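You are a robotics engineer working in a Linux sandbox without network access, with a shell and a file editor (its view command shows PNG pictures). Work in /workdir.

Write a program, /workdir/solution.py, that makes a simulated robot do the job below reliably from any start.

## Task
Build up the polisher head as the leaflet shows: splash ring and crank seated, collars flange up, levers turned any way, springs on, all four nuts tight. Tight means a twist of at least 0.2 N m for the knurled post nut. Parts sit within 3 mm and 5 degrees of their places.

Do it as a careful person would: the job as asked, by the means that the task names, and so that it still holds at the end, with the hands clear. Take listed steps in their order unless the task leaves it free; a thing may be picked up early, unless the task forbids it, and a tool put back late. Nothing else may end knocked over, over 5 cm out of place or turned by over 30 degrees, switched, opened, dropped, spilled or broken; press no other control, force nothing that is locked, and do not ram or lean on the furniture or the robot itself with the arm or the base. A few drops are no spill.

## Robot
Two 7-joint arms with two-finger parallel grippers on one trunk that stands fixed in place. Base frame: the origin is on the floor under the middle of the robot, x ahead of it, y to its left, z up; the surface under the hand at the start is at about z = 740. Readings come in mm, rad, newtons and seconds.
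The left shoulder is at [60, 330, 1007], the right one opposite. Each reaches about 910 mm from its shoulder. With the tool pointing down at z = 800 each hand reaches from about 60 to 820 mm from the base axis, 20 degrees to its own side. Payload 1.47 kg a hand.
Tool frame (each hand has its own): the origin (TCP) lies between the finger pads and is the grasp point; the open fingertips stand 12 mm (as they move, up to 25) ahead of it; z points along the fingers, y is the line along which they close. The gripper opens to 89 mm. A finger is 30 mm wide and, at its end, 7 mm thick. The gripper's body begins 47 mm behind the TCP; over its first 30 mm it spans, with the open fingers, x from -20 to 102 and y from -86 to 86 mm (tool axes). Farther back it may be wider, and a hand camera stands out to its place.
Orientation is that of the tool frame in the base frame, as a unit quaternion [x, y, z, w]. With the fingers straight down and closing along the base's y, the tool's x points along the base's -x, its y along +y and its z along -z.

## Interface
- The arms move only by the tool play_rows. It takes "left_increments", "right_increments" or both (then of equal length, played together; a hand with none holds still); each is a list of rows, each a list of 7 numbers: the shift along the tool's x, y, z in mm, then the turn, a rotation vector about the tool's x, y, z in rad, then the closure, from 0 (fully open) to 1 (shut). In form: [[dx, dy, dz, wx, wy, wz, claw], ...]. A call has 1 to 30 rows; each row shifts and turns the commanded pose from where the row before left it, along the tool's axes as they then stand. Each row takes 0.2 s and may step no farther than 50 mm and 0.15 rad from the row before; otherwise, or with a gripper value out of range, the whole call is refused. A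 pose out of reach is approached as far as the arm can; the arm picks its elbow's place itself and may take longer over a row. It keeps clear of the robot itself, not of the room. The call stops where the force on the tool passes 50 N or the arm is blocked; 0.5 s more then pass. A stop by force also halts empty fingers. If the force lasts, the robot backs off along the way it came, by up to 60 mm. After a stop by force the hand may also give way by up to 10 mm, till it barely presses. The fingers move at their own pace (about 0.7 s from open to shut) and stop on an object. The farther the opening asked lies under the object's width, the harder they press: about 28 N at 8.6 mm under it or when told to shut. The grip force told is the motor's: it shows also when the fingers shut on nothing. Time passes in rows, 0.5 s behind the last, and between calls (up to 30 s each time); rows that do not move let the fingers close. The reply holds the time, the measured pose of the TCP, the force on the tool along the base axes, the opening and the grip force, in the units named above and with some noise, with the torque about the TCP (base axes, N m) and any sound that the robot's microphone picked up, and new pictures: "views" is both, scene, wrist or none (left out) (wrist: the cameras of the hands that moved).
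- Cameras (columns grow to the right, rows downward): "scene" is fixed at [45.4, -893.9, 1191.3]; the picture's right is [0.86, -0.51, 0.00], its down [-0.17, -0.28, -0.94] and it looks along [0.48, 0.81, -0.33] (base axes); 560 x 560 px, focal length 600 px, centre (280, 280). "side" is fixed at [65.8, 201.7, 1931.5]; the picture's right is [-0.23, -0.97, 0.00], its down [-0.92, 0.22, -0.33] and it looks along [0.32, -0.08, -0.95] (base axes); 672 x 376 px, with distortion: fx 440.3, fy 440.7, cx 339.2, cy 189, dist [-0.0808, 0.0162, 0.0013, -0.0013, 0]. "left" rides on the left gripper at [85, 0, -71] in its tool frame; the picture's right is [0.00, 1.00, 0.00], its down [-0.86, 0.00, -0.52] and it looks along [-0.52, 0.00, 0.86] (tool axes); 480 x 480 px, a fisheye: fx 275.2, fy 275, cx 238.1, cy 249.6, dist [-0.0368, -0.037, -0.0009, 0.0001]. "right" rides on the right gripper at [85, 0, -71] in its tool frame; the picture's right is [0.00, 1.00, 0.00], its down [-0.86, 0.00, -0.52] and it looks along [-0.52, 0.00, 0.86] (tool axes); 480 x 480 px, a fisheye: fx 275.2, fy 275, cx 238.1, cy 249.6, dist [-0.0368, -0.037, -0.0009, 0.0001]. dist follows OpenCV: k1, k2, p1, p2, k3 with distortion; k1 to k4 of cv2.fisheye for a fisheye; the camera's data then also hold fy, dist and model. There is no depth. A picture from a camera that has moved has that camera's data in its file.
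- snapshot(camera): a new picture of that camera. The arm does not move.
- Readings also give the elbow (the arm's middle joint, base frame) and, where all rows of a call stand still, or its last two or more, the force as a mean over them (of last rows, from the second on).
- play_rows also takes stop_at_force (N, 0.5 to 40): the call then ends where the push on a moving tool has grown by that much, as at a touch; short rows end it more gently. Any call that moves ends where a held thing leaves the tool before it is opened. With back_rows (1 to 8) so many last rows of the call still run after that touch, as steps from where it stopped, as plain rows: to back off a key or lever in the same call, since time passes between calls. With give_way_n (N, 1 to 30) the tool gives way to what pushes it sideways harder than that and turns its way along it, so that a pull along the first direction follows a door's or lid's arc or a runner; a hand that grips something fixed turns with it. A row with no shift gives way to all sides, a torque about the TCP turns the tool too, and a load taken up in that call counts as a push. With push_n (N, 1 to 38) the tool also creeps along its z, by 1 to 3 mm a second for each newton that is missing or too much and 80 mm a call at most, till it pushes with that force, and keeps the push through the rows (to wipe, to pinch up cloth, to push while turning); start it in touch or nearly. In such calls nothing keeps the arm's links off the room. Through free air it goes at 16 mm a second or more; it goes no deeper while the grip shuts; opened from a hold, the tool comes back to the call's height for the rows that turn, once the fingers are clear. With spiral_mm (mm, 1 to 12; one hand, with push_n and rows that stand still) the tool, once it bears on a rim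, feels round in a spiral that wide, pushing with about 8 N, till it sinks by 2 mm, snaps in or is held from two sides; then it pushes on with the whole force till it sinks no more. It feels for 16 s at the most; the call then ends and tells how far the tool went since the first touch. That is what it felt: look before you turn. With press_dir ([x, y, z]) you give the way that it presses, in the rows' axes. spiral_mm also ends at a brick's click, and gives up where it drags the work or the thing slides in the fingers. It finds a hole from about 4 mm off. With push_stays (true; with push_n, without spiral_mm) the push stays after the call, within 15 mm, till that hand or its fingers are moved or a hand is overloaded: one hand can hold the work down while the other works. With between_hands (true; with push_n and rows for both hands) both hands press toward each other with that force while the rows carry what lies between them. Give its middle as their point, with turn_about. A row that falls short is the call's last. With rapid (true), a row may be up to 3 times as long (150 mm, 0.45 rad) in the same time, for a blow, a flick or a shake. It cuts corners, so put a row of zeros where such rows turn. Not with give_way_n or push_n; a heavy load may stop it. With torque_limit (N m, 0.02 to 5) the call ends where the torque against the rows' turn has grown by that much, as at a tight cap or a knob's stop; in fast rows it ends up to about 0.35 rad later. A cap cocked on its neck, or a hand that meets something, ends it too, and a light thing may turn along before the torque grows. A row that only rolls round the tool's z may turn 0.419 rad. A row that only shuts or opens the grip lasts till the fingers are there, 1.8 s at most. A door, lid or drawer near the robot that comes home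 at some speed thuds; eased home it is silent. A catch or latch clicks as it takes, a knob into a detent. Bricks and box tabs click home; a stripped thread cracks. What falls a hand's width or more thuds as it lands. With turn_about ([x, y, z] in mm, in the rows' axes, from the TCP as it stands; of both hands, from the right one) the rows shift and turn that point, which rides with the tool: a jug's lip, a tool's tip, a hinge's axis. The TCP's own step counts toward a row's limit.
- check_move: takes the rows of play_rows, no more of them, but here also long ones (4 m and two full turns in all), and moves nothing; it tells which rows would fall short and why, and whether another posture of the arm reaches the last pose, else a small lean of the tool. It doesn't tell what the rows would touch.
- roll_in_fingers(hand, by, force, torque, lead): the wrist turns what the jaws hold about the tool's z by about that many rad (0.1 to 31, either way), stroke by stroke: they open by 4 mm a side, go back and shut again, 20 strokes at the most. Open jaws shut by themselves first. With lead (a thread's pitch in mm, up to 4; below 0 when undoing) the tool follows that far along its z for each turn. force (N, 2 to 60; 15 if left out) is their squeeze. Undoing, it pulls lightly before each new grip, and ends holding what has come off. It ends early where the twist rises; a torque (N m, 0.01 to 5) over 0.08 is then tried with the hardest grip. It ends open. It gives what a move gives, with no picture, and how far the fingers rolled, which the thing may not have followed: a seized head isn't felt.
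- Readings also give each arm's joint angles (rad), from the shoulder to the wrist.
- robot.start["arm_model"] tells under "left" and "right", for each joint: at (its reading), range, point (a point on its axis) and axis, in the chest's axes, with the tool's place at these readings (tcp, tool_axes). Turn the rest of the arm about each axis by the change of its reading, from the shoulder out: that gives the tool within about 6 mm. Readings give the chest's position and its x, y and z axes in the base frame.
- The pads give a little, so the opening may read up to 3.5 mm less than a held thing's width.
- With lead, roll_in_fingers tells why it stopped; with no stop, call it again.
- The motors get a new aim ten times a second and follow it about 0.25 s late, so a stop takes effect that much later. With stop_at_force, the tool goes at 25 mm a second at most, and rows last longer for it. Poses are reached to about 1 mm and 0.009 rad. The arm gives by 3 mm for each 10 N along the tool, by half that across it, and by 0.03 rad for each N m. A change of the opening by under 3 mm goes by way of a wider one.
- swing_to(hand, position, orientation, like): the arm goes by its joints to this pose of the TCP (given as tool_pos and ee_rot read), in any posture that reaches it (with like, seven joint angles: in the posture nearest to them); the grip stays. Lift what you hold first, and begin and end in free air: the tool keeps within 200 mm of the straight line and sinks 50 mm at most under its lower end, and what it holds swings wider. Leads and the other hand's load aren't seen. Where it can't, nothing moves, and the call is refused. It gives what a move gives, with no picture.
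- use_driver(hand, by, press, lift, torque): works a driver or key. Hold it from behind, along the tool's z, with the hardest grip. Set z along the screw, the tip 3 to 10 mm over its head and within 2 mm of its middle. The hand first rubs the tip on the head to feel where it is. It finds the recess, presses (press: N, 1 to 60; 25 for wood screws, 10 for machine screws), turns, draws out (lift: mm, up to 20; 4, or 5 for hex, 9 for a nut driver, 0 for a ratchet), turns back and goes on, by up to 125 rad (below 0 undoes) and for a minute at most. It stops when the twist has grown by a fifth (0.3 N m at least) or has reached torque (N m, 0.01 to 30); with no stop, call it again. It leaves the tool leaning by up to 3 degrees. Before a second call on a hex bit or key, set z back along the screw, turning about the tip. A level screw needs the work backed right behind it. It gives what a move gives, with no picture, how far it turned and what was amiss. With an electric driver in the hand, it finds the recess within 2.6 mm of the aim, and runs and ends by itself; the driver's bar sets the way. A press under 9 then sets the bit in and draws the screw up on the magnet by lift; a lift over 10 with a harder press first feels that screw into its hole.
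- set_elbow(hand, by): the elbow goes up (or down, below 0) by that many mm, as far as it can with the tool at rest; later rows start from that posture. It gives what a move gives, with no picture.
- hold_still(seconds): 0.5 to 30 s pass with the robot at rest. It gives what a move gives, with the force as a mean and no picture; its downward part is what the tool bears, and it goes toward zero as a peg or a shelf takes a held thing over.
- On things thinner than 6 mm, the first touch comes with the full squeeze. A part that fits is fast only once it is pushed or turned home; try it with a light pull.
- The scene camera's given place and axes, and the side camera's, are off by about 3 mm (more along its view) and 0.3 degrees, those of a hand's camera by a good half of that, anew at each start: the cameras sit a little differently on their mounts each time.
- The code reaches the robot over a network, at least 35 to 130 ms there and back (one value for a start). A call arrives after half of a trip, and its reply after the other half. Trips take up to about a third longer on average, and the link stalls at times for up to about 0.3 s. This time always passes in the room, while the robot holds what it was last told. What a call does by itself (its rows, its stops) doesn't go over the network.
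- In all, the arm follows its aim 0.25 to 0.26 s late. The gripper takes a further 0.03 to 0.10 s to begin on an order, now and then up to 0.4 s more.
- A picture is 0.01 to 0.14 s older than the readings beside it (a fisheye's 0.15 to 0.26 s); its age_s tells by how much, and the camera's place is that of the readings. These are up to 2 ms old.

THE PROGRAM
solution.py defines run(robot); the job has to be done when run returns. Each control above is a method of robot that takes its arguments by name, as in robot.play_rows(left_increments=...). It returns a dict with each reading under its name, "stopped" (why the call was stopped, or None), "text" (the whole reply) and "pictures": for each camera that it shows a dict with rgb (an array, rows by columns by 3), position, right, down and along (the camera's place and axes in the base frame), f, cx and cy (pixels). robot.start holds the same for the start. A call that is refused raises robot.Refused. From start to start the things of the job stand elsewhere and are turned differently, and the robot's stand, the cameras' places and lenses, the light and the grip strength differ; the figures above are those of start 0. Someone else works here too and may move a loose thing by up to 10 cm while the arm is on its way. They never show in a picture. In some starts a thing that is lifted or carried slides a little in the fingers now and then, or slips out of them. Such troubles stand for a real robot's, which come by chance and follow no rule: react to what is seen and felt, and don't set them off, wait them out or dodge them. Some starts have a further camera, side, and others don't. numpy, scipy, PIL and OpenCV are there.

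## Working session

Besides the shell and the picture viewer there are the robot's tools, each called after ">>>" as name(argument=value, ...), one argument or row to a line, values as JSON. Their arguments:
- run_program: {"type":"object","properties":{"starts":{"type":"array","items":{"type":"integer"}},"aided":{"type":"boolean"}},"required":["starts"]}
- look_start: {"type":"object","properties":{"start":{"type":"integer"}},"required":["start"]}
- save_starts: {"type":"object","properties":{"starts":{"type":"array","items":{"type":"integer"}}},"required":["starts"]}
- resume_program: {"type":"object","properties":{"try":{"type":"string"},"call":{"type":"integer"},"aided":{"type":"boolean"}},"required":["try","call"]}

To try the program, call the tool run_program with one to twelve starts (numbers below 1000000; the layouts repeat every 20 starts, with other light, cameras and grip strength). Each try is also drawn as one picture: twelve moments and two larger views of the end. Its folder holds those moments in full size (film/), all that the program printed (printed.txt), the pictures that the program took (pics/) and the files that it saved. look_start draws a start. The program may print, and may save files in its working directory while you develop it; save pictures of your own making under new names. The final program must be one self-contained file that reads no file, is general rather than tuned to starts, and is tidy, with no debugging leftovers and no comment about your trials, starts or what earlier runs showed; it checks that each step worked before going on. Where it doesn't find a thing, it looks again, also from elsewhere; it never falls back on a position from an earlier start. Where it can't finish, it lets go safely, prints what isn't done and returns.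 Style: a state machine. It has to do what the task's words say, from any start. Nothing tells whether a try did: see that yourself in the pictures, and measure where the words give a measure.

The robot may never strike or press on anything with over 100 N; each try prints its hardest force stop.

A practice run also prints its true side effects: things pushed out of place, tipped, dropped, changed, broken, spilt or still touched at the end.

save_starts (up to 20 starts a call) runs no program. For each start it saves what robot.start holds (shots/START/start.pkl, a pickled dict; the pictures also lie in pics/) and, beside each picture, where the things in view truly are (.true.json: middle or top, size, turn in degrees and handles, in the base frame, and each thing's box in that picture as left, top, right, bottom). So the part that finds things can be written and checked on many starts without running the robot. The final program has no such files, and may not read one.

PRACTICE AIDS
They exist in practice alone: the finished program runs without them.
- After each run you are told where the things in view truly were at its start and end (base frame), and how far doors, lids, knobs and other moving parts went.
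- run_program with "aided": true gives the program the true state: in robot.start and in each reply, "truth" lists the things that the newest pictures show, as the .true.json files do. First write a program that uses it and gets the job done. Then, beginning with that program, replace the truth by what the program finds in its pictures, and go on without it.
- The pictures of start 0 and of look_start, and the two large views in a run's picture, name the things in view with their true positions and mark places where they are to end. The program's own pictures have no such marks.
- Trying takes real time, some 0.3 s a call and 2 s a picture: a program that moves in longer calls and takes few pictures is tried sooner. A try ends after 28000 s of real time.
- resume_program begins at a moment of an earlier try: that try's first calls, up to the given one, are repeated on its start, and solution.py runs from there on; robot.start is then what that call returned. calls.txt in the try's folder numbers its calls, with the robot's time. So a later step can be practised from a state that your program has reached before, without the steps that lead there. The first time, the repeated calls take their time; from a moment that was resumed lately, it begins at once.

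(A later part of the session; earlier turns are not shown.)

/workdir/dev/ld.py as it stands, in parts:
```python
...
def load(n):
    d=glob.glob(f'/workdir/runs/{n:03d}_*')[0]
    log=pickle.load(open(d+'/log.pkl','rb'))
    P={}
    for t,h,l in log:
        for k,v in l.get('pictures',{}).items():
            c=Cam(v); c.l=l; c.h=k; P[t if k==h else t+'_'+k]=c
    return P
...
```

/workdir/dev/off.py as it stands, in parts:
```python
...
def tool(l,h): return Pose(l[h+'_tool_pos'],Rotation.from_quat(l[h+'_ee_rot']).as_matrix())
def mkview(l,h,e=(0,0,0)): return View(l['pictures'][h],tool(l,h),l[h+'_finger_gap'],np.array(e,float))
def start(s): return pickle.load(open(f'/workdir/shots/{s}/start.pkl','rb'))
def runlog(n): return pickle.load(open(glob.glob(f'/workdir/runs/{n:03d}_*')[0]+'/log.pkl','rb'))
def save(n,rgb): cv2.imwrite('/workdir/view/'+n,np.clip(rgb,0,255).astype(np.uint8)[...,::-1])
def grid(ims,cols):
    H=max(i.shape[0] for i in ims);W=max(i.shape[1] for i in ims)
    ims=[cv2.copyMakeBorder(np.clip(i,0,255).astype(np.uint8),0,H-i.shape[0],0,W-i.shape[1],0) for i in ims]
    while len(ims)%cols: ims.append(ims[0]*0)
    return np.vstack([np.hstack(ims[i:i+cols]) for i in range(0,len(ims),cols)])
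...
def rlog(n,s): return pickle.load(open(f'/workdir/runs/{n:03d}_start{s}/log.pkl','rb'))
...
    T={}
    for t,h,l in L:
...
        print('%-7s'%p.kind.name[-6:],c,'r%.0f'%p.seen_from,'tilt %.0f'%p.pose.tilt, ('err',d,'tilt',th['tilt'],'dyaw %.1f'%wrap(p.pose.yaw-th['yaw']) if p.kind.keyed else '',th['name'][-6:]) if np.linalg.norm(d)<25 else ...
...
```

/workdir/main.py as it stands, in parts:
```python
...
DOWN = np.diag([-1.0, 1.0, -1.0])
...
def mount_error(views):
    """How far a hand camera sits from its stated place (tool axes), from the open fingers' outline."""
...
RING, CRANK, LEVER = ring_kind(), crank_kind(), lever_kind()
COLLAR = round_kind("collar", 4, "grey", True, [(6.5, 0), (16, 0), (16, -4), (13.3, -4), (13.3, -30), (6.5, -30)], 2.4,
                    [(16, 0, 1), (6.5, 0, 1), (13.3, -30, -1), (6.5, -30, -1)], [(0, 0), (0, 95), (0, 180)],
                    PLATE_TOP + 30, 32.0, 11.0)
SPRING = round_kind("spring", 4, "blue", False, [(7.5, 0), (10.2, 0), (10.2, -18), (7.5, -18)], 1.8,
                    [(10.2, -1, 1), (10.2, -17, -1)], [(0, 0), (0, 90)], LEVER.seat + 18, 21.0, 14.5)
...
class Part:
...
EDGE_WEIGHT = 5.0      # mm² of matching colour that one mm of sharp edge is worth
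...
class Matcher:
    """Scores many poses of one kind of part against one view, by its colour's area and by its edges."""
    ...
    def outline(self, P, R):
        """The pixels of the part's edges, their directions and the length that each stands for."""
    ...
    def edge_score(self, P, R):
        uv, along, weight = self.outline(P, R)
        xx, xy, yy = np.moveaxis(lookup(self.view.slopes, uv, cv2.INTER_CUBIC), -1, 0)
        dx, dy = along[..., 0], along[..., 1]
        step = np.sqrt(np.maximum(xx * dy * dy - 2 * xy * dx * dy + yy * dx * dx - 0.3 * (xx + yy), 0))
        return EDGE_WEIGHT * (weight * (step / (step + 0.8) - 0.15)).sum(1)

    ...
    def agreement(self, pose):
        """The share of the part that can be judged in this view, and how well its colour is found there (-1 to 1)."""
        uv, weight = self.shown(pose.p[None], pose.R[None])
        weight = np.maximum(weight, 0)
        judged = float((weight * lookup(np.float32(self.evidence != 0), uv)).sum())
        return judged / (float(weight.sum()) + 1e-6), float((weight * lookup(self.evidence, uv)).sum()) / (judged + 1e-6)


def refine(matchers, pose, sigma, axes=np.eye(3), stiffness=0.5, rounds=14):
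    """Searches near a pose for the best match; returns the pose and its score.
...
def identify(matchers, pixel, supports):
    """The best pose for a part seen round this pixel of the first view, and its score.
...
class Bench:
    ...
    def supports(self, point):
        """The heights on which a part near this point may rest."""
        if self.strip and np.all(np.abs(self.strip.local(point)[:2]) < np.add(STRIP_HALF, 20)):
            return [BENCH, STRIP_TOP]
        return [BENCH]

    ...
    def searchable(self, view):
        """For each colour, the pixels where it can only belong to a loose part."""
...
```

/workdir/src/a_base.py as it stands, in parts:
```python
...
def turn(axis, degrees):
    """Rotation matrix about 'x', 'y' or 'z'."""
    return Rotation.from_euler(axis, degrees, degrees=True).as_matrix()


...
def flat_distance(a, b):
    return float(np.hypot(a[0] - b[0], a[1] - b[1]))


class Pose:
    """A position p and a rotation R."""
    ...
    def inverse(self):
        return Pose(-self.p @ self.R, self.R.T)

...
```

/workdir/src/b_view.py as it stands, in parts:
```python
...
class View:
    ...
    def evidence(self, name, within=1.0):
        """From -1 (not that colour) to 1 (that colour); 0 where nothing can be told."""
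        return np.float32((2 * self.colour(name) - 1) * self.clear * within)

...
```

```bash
            if kind.colour != colour or not 0.2 < area / (np.pi * kind.radius ** 2 * (1 + kind.keyed)) < 3.5:
                continue
            pose, score = identify([matcher], pixel, self.supports(point))
            judged, agreement = matcher.agreement(pose)
            if judged > 0.7 and agreement > 0.35 and score > best[1]:
                best = (Part(kind, pose, matcher.range), score)
        return best[0]

    def add(self, new):
        """Adds a part; of two that are in the same place, the one seen from nearer is kept."""
        middle = new.points.mean(0)
        twins = [part for part in self.loose if part.kind.colour == new.kind.colour
                 and flat_distance(part.points.mean(0), middle) < 0.6 * (part.kind.radius + new.kind.radius)]
        if all(twin.seen_from > new.seen_from for twin in twins):
            self.loose = [part for part in self.loose if part not in twins] + [new]


def steepness(view, point):
    """The sine of the camera's elevation over a point."""
    return float(unit(view.pose.p - point)[2])


def blobs(view, colour, mask):
    """Pixel, place and area (mm², as the camera faces it) of each patch of a colour."""
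    shown = view.evidence(colour, mask) > 0.2
    shown = cv2.morphologyEx(np.uint8(shown), cv2.MORPH_OPEN, np.ones((2, 2), np.uint8)) > 0
    count, labels = cv2.connectedComponents(np.uint8(grown(shown, 2)))
    found = []
    for label in range(1, count):
        rows, columns = np.nonzero(shown & (labels == label))
        pixel = np.array([columns.mean(), rows.mean()])
        point = view.point_at(pixel, BENCH + 15)
        area = len(rows) * (np.linalg.norm(point - view.pose.p) / view.focal[0]) ** 2
        if area > 60 and steepness(view, point) > 0.55:
            found.append((pixel, point, area))
    return found


E
sh dev/build.sh
cat >> dev/off.py <<'E'
def truths(L):
    T={}
    for t,h,l in L:
        for th in l.get('truth',[]): T[(th['name'],tuple(th['centre']))]=th
    return list(T.values())
CEN={'splash ring':(0,0,-8),'crank':(0,0,-1.5),'collar':(0,0,-15),'lever':(17,3,-5.8),'spring':(0,0,-9),'nut':(0,0,-8)}
def report(parts,T):
    for p in sorted(parts,key=lambda p:KINDS.index(p.kind)):
        c=p.pose.apply(CEN[p.kind.name]); th=min(T,key=lambda t:np.linalg.norm(c-t['centre']))
        d=c-th['centre']
        print('%-7s'%p.kind.name[-6:],c,'r%.0f'%p.seen_from,'tilt %.0f'%p.pose.tilt, ('err',d,'tilt',th['tilt'],'dyaw %.1f'%wrap(p.pose.yaw-th['yaw']) if p.kind.keyed else '',th['name'][-6:]) if np.linalg.norm(d)<25 else '-')
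def draw(im,v,part,f=1,o=(0,0),col=(255,0,0)):
    m=Matcher(part.kind,v,None,part.pose.p); uv,_,w=m.outline(part.pose.p[None],part.pose.R[None])
    for u in uv[0][w[0]>0.05]: cv2.circle(im,tuple(int(round(c)) for c in (u-o+.5)*f-.5),max(0,int(f//4)),col,-1)
def crop(v,part,n=110,f=2.4,text=''):
    c=np.round(v.project(part.points.mean(0))).astype(int); o=c-n//2
    im=np.pad(v.rgb,((300,300),(300,300),(0,0)))[o[1]+300:o[1]+300+n,o[0]+300:o[0]+300+n]
    im=cv2.resize(im,None,fx=f,fy=f,interpolation=cv2.INTER_CUBIC); draw(im,v,part,f,o)
    cv2.putText(im,text,(3,15),0,0.5,(255,255,0),1); return im
def mkbench(vs):
    p=find_plate(vs);p=refine_plate(vs,p);ch=Chart(vs,BENCH,('grey','mat'))
    return Bench(p,find_strip(vs),find_leaflet(ch,p),find_outline(ch))
E
cat > dev/t7.py <<'E'
from off import *
import time
for s in map(int,sys.argv[1:]):
    L=rlog(10,s); T=truths(L)
    e={h:mount_error([mkview(l,h) for t,k,l in L if t=='s0'])[0] for h in ('left','right')}
    vs=[mkview(l,h,e[h]) for t,k,l in L if t in('s0','s1','s2') for h in('left','right')]
    t=time.time(); b=mkbench(vs); print(time.time()-t,b.plate.p,b.strip.p,b.leaflet.p,b.leaflet.yaw,b.outline.min(0),b.outline.max(0))
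    for v in vs:
        t=time.time(); b.update(v); print(round(time.time()-t,1),len(b.loose),end='; ')
    print(); report(b.loose,T)
    pickle.dump((b,e),open(f'/tmp/b{s}.pkl','wb'))
E
cd dev; python t7.py 10 13 18
```

```text
4.324446201324463 [421.66 -30.54 786.  ] [ 477.78 -319.78  752.  ] [ 636. -128.  740.] 0.0 [ 196. -652.  740.] [892. 592. 740.]
1.3 4; 5.0 18; 0.5 18; 1.0 18; 0.3 18; 0.5 18; 
h ring  [495.21 216.91 748.  ] r365 tilt 0 ('err', array([-0.79, -1.09,  0.  ]), 'tilt', 0, '', 'h ring')
crank   [301.41 300.43 753.5 ] r353 tilt 0 ('err', array([-1.59, -1.57,  0.5 ]), 'tilt', 0, 'dyaw 90.6', ' crank')
collar  [251.47 211.26 755.  ] r323 tilt 0 ('err', array([ 0.47, -0.74,  0.  ]), 'tilt', 0, '', 'collar')
collar  [604.31 417.8  755.  ] r353 tilt 0 ('err', array([-0.69, -2.2 ,  0.  ]), 'tilt', 0, '', 'collar')
collar  [268.54 -32.72 755.  ] r345 tilt 0 ('err', array([ 0.54, -0.72,  0.  ]), 'tilt', 0, '', 'collar')
collar  [261.92 111.5  755.  ] r327 tilt 0 ('err', array([-0.08, -0.5 ,  0.  ]), 'tilt', 0, '', 'collar')
lever   [ 257.82 -487.42  750.44] r329 tilt 13 ('err', array([-0.18, -1.42, -0.56]), 'tilt', 13, 'dyaw 0.4', ' lever')
lever   [ 417.82 -277.03  757.38] r359 tilt 30 ('err', array([ 7.82, -1.03,  3.38]), 'tilt', 90, 'dyaw -7.3', ' lever')
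lever   [ 498.48 -193.54  750.44] r340 tilt 13 ('err', array([-1.52, -3.54, -9.56]), 'tilt', 55, 'dyaw -6.8', ' lever')
lever   [ 566.89 -456.5   750.44] r403 tilt 13 ('err', array([ 0.89, -0.5 , -0.56]), 'tilt', 13, 'dyaw 0.8', ' lever')
spring  [ 371.77 -478.53  749.  ] r333 tilt 0 ('err', array([ 0.77, -1.53,  0.  ]), 'tilt', 0, '', 'spring')
spring  [ 513.66 -301.55  750.16] r368 tilt 90 ('err', array([0.66, 0.45, 1.16]), 'tilt', 0, '', 'spring')
spring  [ 581.05 -299.42  749.  ] r363 tilt 0 ('err', array([0.05, 0.58, 0.  ]), 'tilt', 0, '', 'spring')
spring  [586.59 -86.31 750.16] r377 tilt 90 ('err', array([-0.41, -1.31,  1.16]), 'tilt', 0, '', 'spring')
nut     [ 297.15 -295.63  748.  ] r354 tilt 0 -
nut     [ 310.01 -238.65  748.  ] r342 tilt 0 ('err', array([1.01, 0.35, 0.  ]), 'tilt', 0, '', 'st nut')
nut     [ 429.3  -383.63  748.  ] r351 tilt 0 ('err', array([-0.7 , -0.63,  0.  ]), 'tilt', 0, '', 'st nut')
nut     [ 534.41 -372.38  748.  ] r387 tilt 0 -
4.733742713928223 [421.71 119.42 786.  ] [ 476.17 -169.99  752.  ] [640. 204. 740.] 3.0000000000000004 [ 196. -504.  740.] [892. 748. 740.]
2.3 6; 4.1 18; 0.3 18; 0.4 18; 0.2 18; 0.4 18; 
h ring  [503.19 362.87 748.  ] r344 tilt 0 ('err', array([ 0.19, -1.13,  0.  ]), 'tilt', 0, '', 'h ring')
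crank   [360.02 564.33 753.5 ] r333 tilt 0 ('err', array([-0.98,  0.33,  0.5 ]), 'tilt', 0, 'dyaw 91.2', ' crank')
collar  [303.6  397.66 755.  ] r342 tilt 0 ('err', array([ 0.6 , -0.34,  0.  ]), 'tilt', 0, '', 'collar')
collar  [268.25 212.46 755.  ] r314 tilt 0 ('err', array([ 0.25, -0.54,  0.  ]), 'tilt', 0, '', 'collar')
collar  [365.68 383.58 755.  ] r351 tilt 0 ('err', array([-0.32, -0.42,  0.  ]), 'tilt', 0, '', 'collar')
collar  [256.45  37.41 755.  ] r347 tilt 0 ('err', array([0.45, 0.41, 0.  ]), 'tilt', 0, '', 'collar')
lever   [ 249.5  -127.27  750.44] r329 tilt 13 ('err', array([-0.5 , -0.27, -0.56]), 'tilt', 13, 'dyaw -0.0', ' lever')
lever   [ 282.74 -268.37  750.44] r350 tilt 13 ('err', array([-0.26, -1.37, -0.56]), 'tilt', 13, 'dyaw 0.7', ' lever')
lever   [ 465.39 -257.12  762.44] r339 tilt 13 ('err', array([ 0.39, -1.12, -0.56]), 'tilt', 13, 'dyaw -1.4', ' lever')
lever   [ 521.5  -126.4   750.44] r343 tilt 13 ('err', array([ 0.5 ,  0.6 , -3.56]), 'tilt', 26, 'dyaw 1.3', ' lever')
spring  [268.89 108.55 749.  ] r332 tilt 0 ('err', array([-0.11, -0.45,  0.  ]), 'tilt', 0, '', 'spring')
spring  [382.25 -33.04 749.  ] r344 tilt 0 ('err', array([-0.75, -0.04,  0.  ]), 'tilt', 0, '', 'spring')
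spring  [ 408.39 -334.6   749.  ] r348 tilt 0 ('err', array([-0.61, -1.6 ,  0.  ]), 'tilt', 0, '', 'spring')
spring  [ 646.7  -160.21  750.16] r375 tilt 90 ('err', array([-1.3 , -1.21,  1.16]), 'tilt', 0, '', 'spring')
nut     [314.4  -88.58 748.  ] r326 tilt 0 ('err', array([-1.6 , -0.58,  0.  ]), 'tilt', 0, '', 'st nut')
nut     [ 352.09 -373.64  748.  ] r330 tilt 0 -
nut     [ 388.52 -157.45  748.  ] r332 tilt 0 ('err', array([-0.48, -0.45,  0.  ]), 'tilt', 0, '', 'st nut')
nut     [ 452.71 -330.9   748.  ] r365 tilt 0 -
4.7521138191223145 [421.56  19.76 786.  ] [ 475.81 -270.83  752.  ] [624. -96. 740.] 0.0 [ 196. -604.  740.] [892. 648. 740.]
2.3 6; 3.6 18; 0.4 18; 0.4 18; 0.3 18; 0.3 18; 
h ring  [558.17 310.08 748.  ] r348 tilt 0 ('err', array([ 0.17, -0.92,  0.  ]), 'tilt', 0, '', 'h ring')
crank   [616.71 470.26 753.5 ] r385 tilt 0 ('err', array([-1.29, -1.74,  0.5 ]), 'tilt', 0, 'dyaw 104.0', ' crank')
collar  [246.26 454.36 755.  ] r335 tilt 0 ('err', array([1.26, 0.36, 0.  ]), 'tilt', 0, '', 'collar')
collar  [252.69 166.94 755.  ] r321 tilt 0 ('err', array([ 0.69, -0.06,  0.  ]), 'tilt', 0, '', 'collar')
collar  [337.75 385.96 755.  ] r346 tilt 0 ('err', array([ 0.75, -0.04,  0.  ]), 'tilt', 0, '', 'collar')
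collar  [412.52 283.24 755.  ] r345 tilt 0 ('err', array([ 0.52, -0.76,  0.  ]), 'tilt', 0, '', 'collar')
lever   [248.99  35.92 750.44] r368 tilt 13 ('err', array([ 1.99, -0.08, -0.56]), 'tilt', 13, 'dyaw -0.6', ' lever')
lever   [ 374.24 -256.78  750.44] r355 tilt 13 ('err', array([ 0.24, -0.78, -0.56]), 'tilt', 13, 'dyaw -0.2', ' lever')
lever   [ 492.74 -234.59  753.22] r350 tilt 90 ('err', array([ -1.26,  -2.59, -10.78]), 'tilt', 3, 'dyaw 157.5', ' lever')
lever   [ 491.98 -306.07  750.44] r359 tilt 13 ('err', array([ -1.02,  -5.07, -13.56]), 'tilt', 3, 'dyaw -3.7', ' lever')
spring  [ 278.86 -390.05  749.  ] r326 tilt 0 ('err', array([-1.14, -0.05,  0.  ]), 'tilt', 0, '', 'spring')
spring  [ 503.8 -467.1  749. ] r374 tilt 0 ('err', array([-2.2, -0.1,  0. ]), 'tilt', 0, '', 'spring')
spring  [ 579.76 -413.39  749.  ] r413 tilt 0 ('err', array([-0.24, -0.39,  0.  ]), 'tilt', 0, '', 'spring')
spring  [ 570.41 -170.61  749.  ] r349 tilt 0 ('err', array([-0.59, -0.61,  0.  ]), 'tilt', 0, '', 'spring')
nut     [ 241.75 -238.49  748.  ] r349 tilt 0 ('err', array([-0.25, -0.49,  0.  ]), 'tilt', 0, '', 'st nut')
nut     [ 309.87 -298.54  748.  ] r349 tilt 0 -
nut     [ 360.11 -138.23  748.  ] r328 tilt 0 ('err', array([-0.89, -0.23,  0.  ]), 'tilt', 0, '', 'st nut')
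nut     [ 414.88 -345.29  748.  ] r348 tilt 0 -
```

```bash
cd /workdir; cat > dev/t8.py <<'E'
from off import *
import time
ims=[]
for s in map(int,sys.argv[1:]):
    L=rlog(10,s); T=truths(L); b,e=pickle.load(open(f'/tmp/b{s}.pkl','rb'))
    cs=sorted([t['centre'] for t in T if 'lever' in t['name']],key=lambda c:c[1])
    for i,c in enumerate(cs):
        vs=[mkview(l,h,e[h]) for t,h,l in L if t.startswith(f'lever{i}')]
        t=time.time()
        ms=[Matcher(LEVER,v,v.evidence('grey',b.searchable(v)['grey']),np.array(c)) for v in vs]
        bl=min(blobs(vs[0],'grey',b.searchable(vs[0])['grey']),key=lambda k:flat_distance(k[1],c))
        pose,sc=identify(ms,bl[0],b.supports(bl[1]))
        p=Part(LEVER,pose); print(s,i,'%.1fs'%(time.time()-t),'%.0f'%sc,np.round([m.agreement(pose) for m in ms],2).ravel(),end=' '); report([p],T)
        ims+=[crop(v,p,text=f'{s} {i}') for v in vs]
save('a.png',grid(ims,6))
E
cd dev; python t8.py 10 13 18
```

```text
10 0 1.8s 1948 [1.   0.95 1.   0.94] lever   [ 257.25 -487.13  749.94] rinf tilt 13 ('err', array([-0.75, -1.13, -1.06]), 'tilt', 13, 'dyaw 0.3', ' lever')
10 1 1.9s 2004 [1.   0.96 1.   0.96] lever   [ 566.6  -457.04  750.32] rinf tilt 13 ('err', array([ 0.6 , -1.04, -0.68]), 'tilt', 13, 'dyaw -0.9', ' lever')
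10 2 1.7s 1369 [1.   0.94 1.   0.93] lever   [ 410.88 -275.65  753.38] rinf tilt 89 ('err', array([ 0.88,  0.35, -0.62]), 'tilt', 90, 'dyaw 1.4', ' lever')
10 3 2.0s 1706 [1.   0.9  1.   0.98] lever   [ 499.67 -189.68  758.96] rinf tilt 52 ('err', array([-0.33,  0.32, -1.04]), 'tilt', 55, 'dyaw 2.0', ' lever')
13 0 1.8s 1884 [1.   0.92 1.   0.91] lever   [ 282.81 -267.65  750.14] rinf tilt 12 ('err', array([-0.19, -0.65, -0.86]), 'tilt', 13, 'dyaw 0.4', ' lever')
13 1 1.8s 1826 [1.   0.98 0.98 0.9 ] lever   [ 465.99 -256.89  761.19] rinf tilt 13 ('err', array([ 0.99, -0.89, -1.81]), 'tilt', 13, 'dyaw -1.0', ' lever')
13 2 1.8s 1932 [1.   0.91 1.   0.91] lever   [ 249.92 -126.13  750.2 ] rinf tilt 10 ('err', array([-0.08,  0.87, -0.8 ]), 'tilt', 13, 'dyaw 0.3', ' lever')
13 3 1.8s 2048 [1.   0.96 1.   0.96] lever   [ 521.07 -126.56  751.7 ] rinf tilt 26 ('err', array([ 0.07,  0.44, -2.3 ]), 'tilt', 26, 'dyaw 0.7', ' lever')
18 0 1.8s 1667 [0.85 0.96 0.79 0.96] lever   [ 494.58 -301.97  762.11] rinf tilt 4 ('err', array([ 1.58, -0.97, -1.89]), 'tilt', 3, 'dyaw -0.8', ' lever')
18 1 1.8s 2003 [1.   0.93 1.   0.92] lever   [ 374.88 -255.57  749.41] rinf tilt 12 ('err', array([ 0.88,  0.43, -1.59]), 'tilt', 13, 'dyaw 0.3', ' lever')
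18 2 2.3s 1619 [0.84 0.96 0.8  0.96] lever   [ 494.76 -232.85  762.72] rinf tilt 3 ('err', array([ 0.76, -0.85, -1.28]), 'tilt', 3, 'dyaw -0.4', ' lever')
18 3 1.7s 1904 [1.   0.95 1.   0.9 ] lever   [248.63  35.51 749.02] rinf tilt 12 ('err', array([ 1.63, -0.49, -1.98]), 'tilt', 13, 'dyaw -0.1', ' lever')
```

View /workdir/view/a.png

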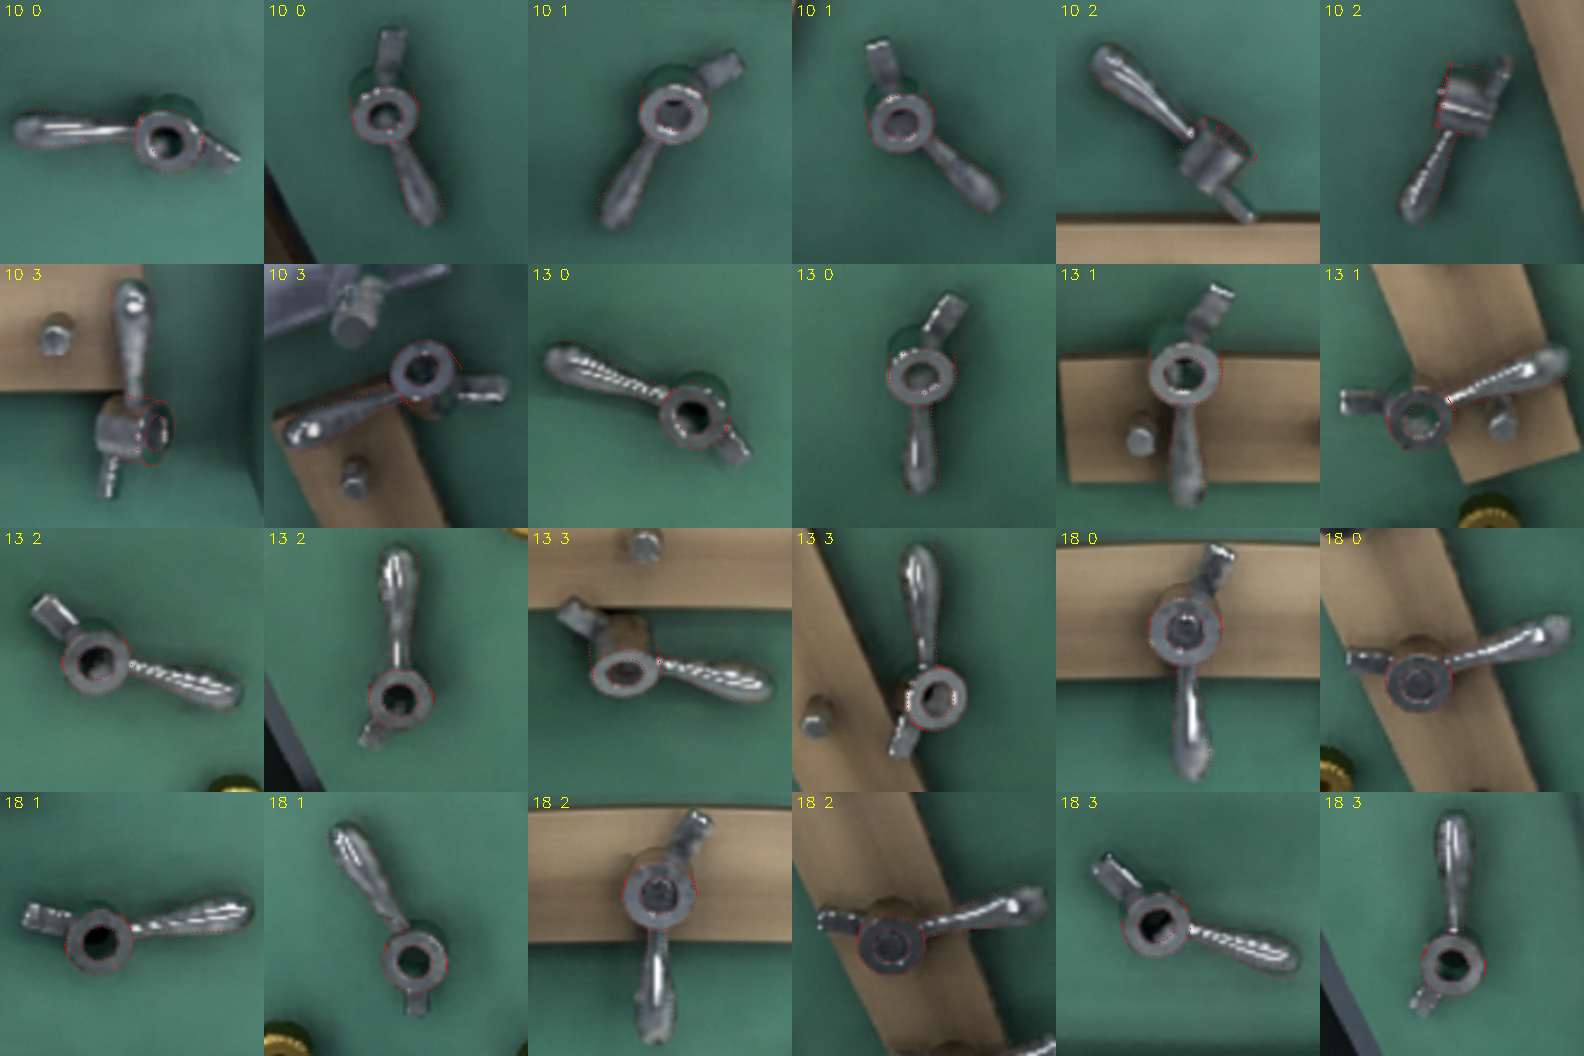

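```bash
cd /workdir; cat > dev/t8.py <<'E'
from off import *
import time
L={t:(h,l) for t,h,l in runlog(7) if l.get('pictures')}
e={h:mount_error([mkview(start(0),h)])[0] for h in('left','right')}
ims=[]
for n,kind,z,y,yaw in (('ring',RING,13.5,88,0),('crank',CRANK,12.5,0,0),('collar',COLLAR,13,0,0),('lever',LEVER,9.5,0,0),('spring',SPRING,9.5,0,0)):
  for k in ('lifted','above','seated'):
    h,l=L[f'{n} {k}']; v=mkview(l,h,e[h]); best=None
    for sy,yaw in ([(1,0),(-1,0)] if kind is RING else [(1,a) for a in (20,35,50,-35)] if kind is CRANK else [(1,0)]):
        pose=v.tool@Pose([0,sy*y,z],DOWN@turn('z',yaw))
        t=time.time()
        m=Matcher(kind,v,v.evidence(kind.colour) if kind.colour!='grey' else None,pose.p)
        p,sc=refine([m],pose,[2,0.5+(kind is RING),1.5,1,3,4*kind.keyed],v.tool.R,stiffness=2,rounds=20)
        if best is None or sc>best[1]: best=(p,sc,yaw)
    p,sc,yaw=best; q=v.tool.inverse()@p
    print(n,k,q.p,Rotation.from_matrix(q.R@DOWN).as_rotvec(degrees=True),'%.0f'%sc,'edge %.2f'%(m.edge_score(p.p[None],p.R[None])[0]/EDGE_WEIGHT/m.outline(p.p[None],p.R[None])[2].sum()),'world',p.p,'%.2fs'%(time.time()-t))
    if k!='seated': ims.append(crop(v,Part(kind,p),*((440,0.72) if kind is RING else (160,2))))
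l=[l for t,h,l in rlog(10,13) if t=='s2'][0]
ims.append(cv2.resize(l['pictures']['left']['rgb'][190:290,20:120][::-1,::-1].copy(),None,fx=3.2,fy=3.2,interpolation=cv2.INTER_CUBIC))
l=[l for t,h,l in rlog(10,10) if t=='s2'][0]
ims.append(cv2.resize(l['pictures']['right']['rgb'][180:280,140:240][::-1,::-1].copy(),None,fx=3.2,fy=3.2,interpolation=cv2.INTER_CUBIC))
save('a.png',grid(ims,4))
E
cd dev; python t8.py
```

```text
ring lifted [ -0.36 -85.87  15.61] [-1.61  1.47 -0.  ] 1432 edge 0.50 world [457.33 382.62 912.75] 0.25s
ring above [  0.15 -85.73  15.44] [-1.74  1.66  0.  ] 1346 edge 0.47 world [469.87  70.59 815.5 ] 0.27s
ring seated [  0.35 -86.67  13.64] [-0.13  0.6  -0.  ] 1121 edge 0.39 world [471.67  69.95 802.77] 0.27s
crank lifted [ 1.96 -0.34 16.82] [  6.21 -15.15 -47.49] 2269 edge 0.46 world [527.17 571.97 914.09] 0.36s
crank above [ 2.3  -1.09 16.15] [  5.23 -14.03 -47.9 ] 2135 edge 0.36 world [469.9   68.74 820.95] 0.24s
crank seated [ 3.74 -1.42 15.04] [  5.06 -13.84 -47.77] 2117 edge 0.28 world [468.96  68.51 803.56] 0.23s
collar lifted [-0.87 -0.16 13.32] [ 0.72 -0.15  0.  ] 286 edge 0.50 world [298.78 295.62 917.88] 0.14s
collar above [-0.65  0.01 12.92] [ 0.82 -0.03 -0.  ] 305 edge 0.53 world [378.54 -23.39 904.09] 0.14s
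collar seated [-1.09 -0.01 13.59] [ 0.3   1.89 -0.  ] 285 edge 0.51 world [378.61 -23.26 863.91] 0.14s
lever lifted [ 1.56  0.2  10.06] [-0.14 -0.8   2.82] 179 edge 0.33 world [ 392.83 -257.85  922.75] 0.18s
lever above [1.57 0.22 9.85] [0.08 0.49 2.87] 189 edge 0.35 world [378.18 -22.69 891.75] 0.18s
lever seated [-0.27 -0.18 10.93] [ 0.55  3.08 -2.3 ] 153 edge 0.29 world [377.   -24.5  832.87] 0.18s
spring lifted [-0.92  0.84  9.27] [0.57 0.37 0.  ] 213 edge 0.45 world [ 448.64 -139.89  921.73] 0.15s
spring above [-0.67  0.07  9.55] [-0.06 -1.49 -0.  ] 219 edge 0.43 world [377.53 -24.   891.85] 0.14s
spring seated [ 0.24  0.74 11.94] [-0.56 -2.28 -0.  ] 218 edge 0.22 world [378.73 -24.32 850.56] 0.15s
```

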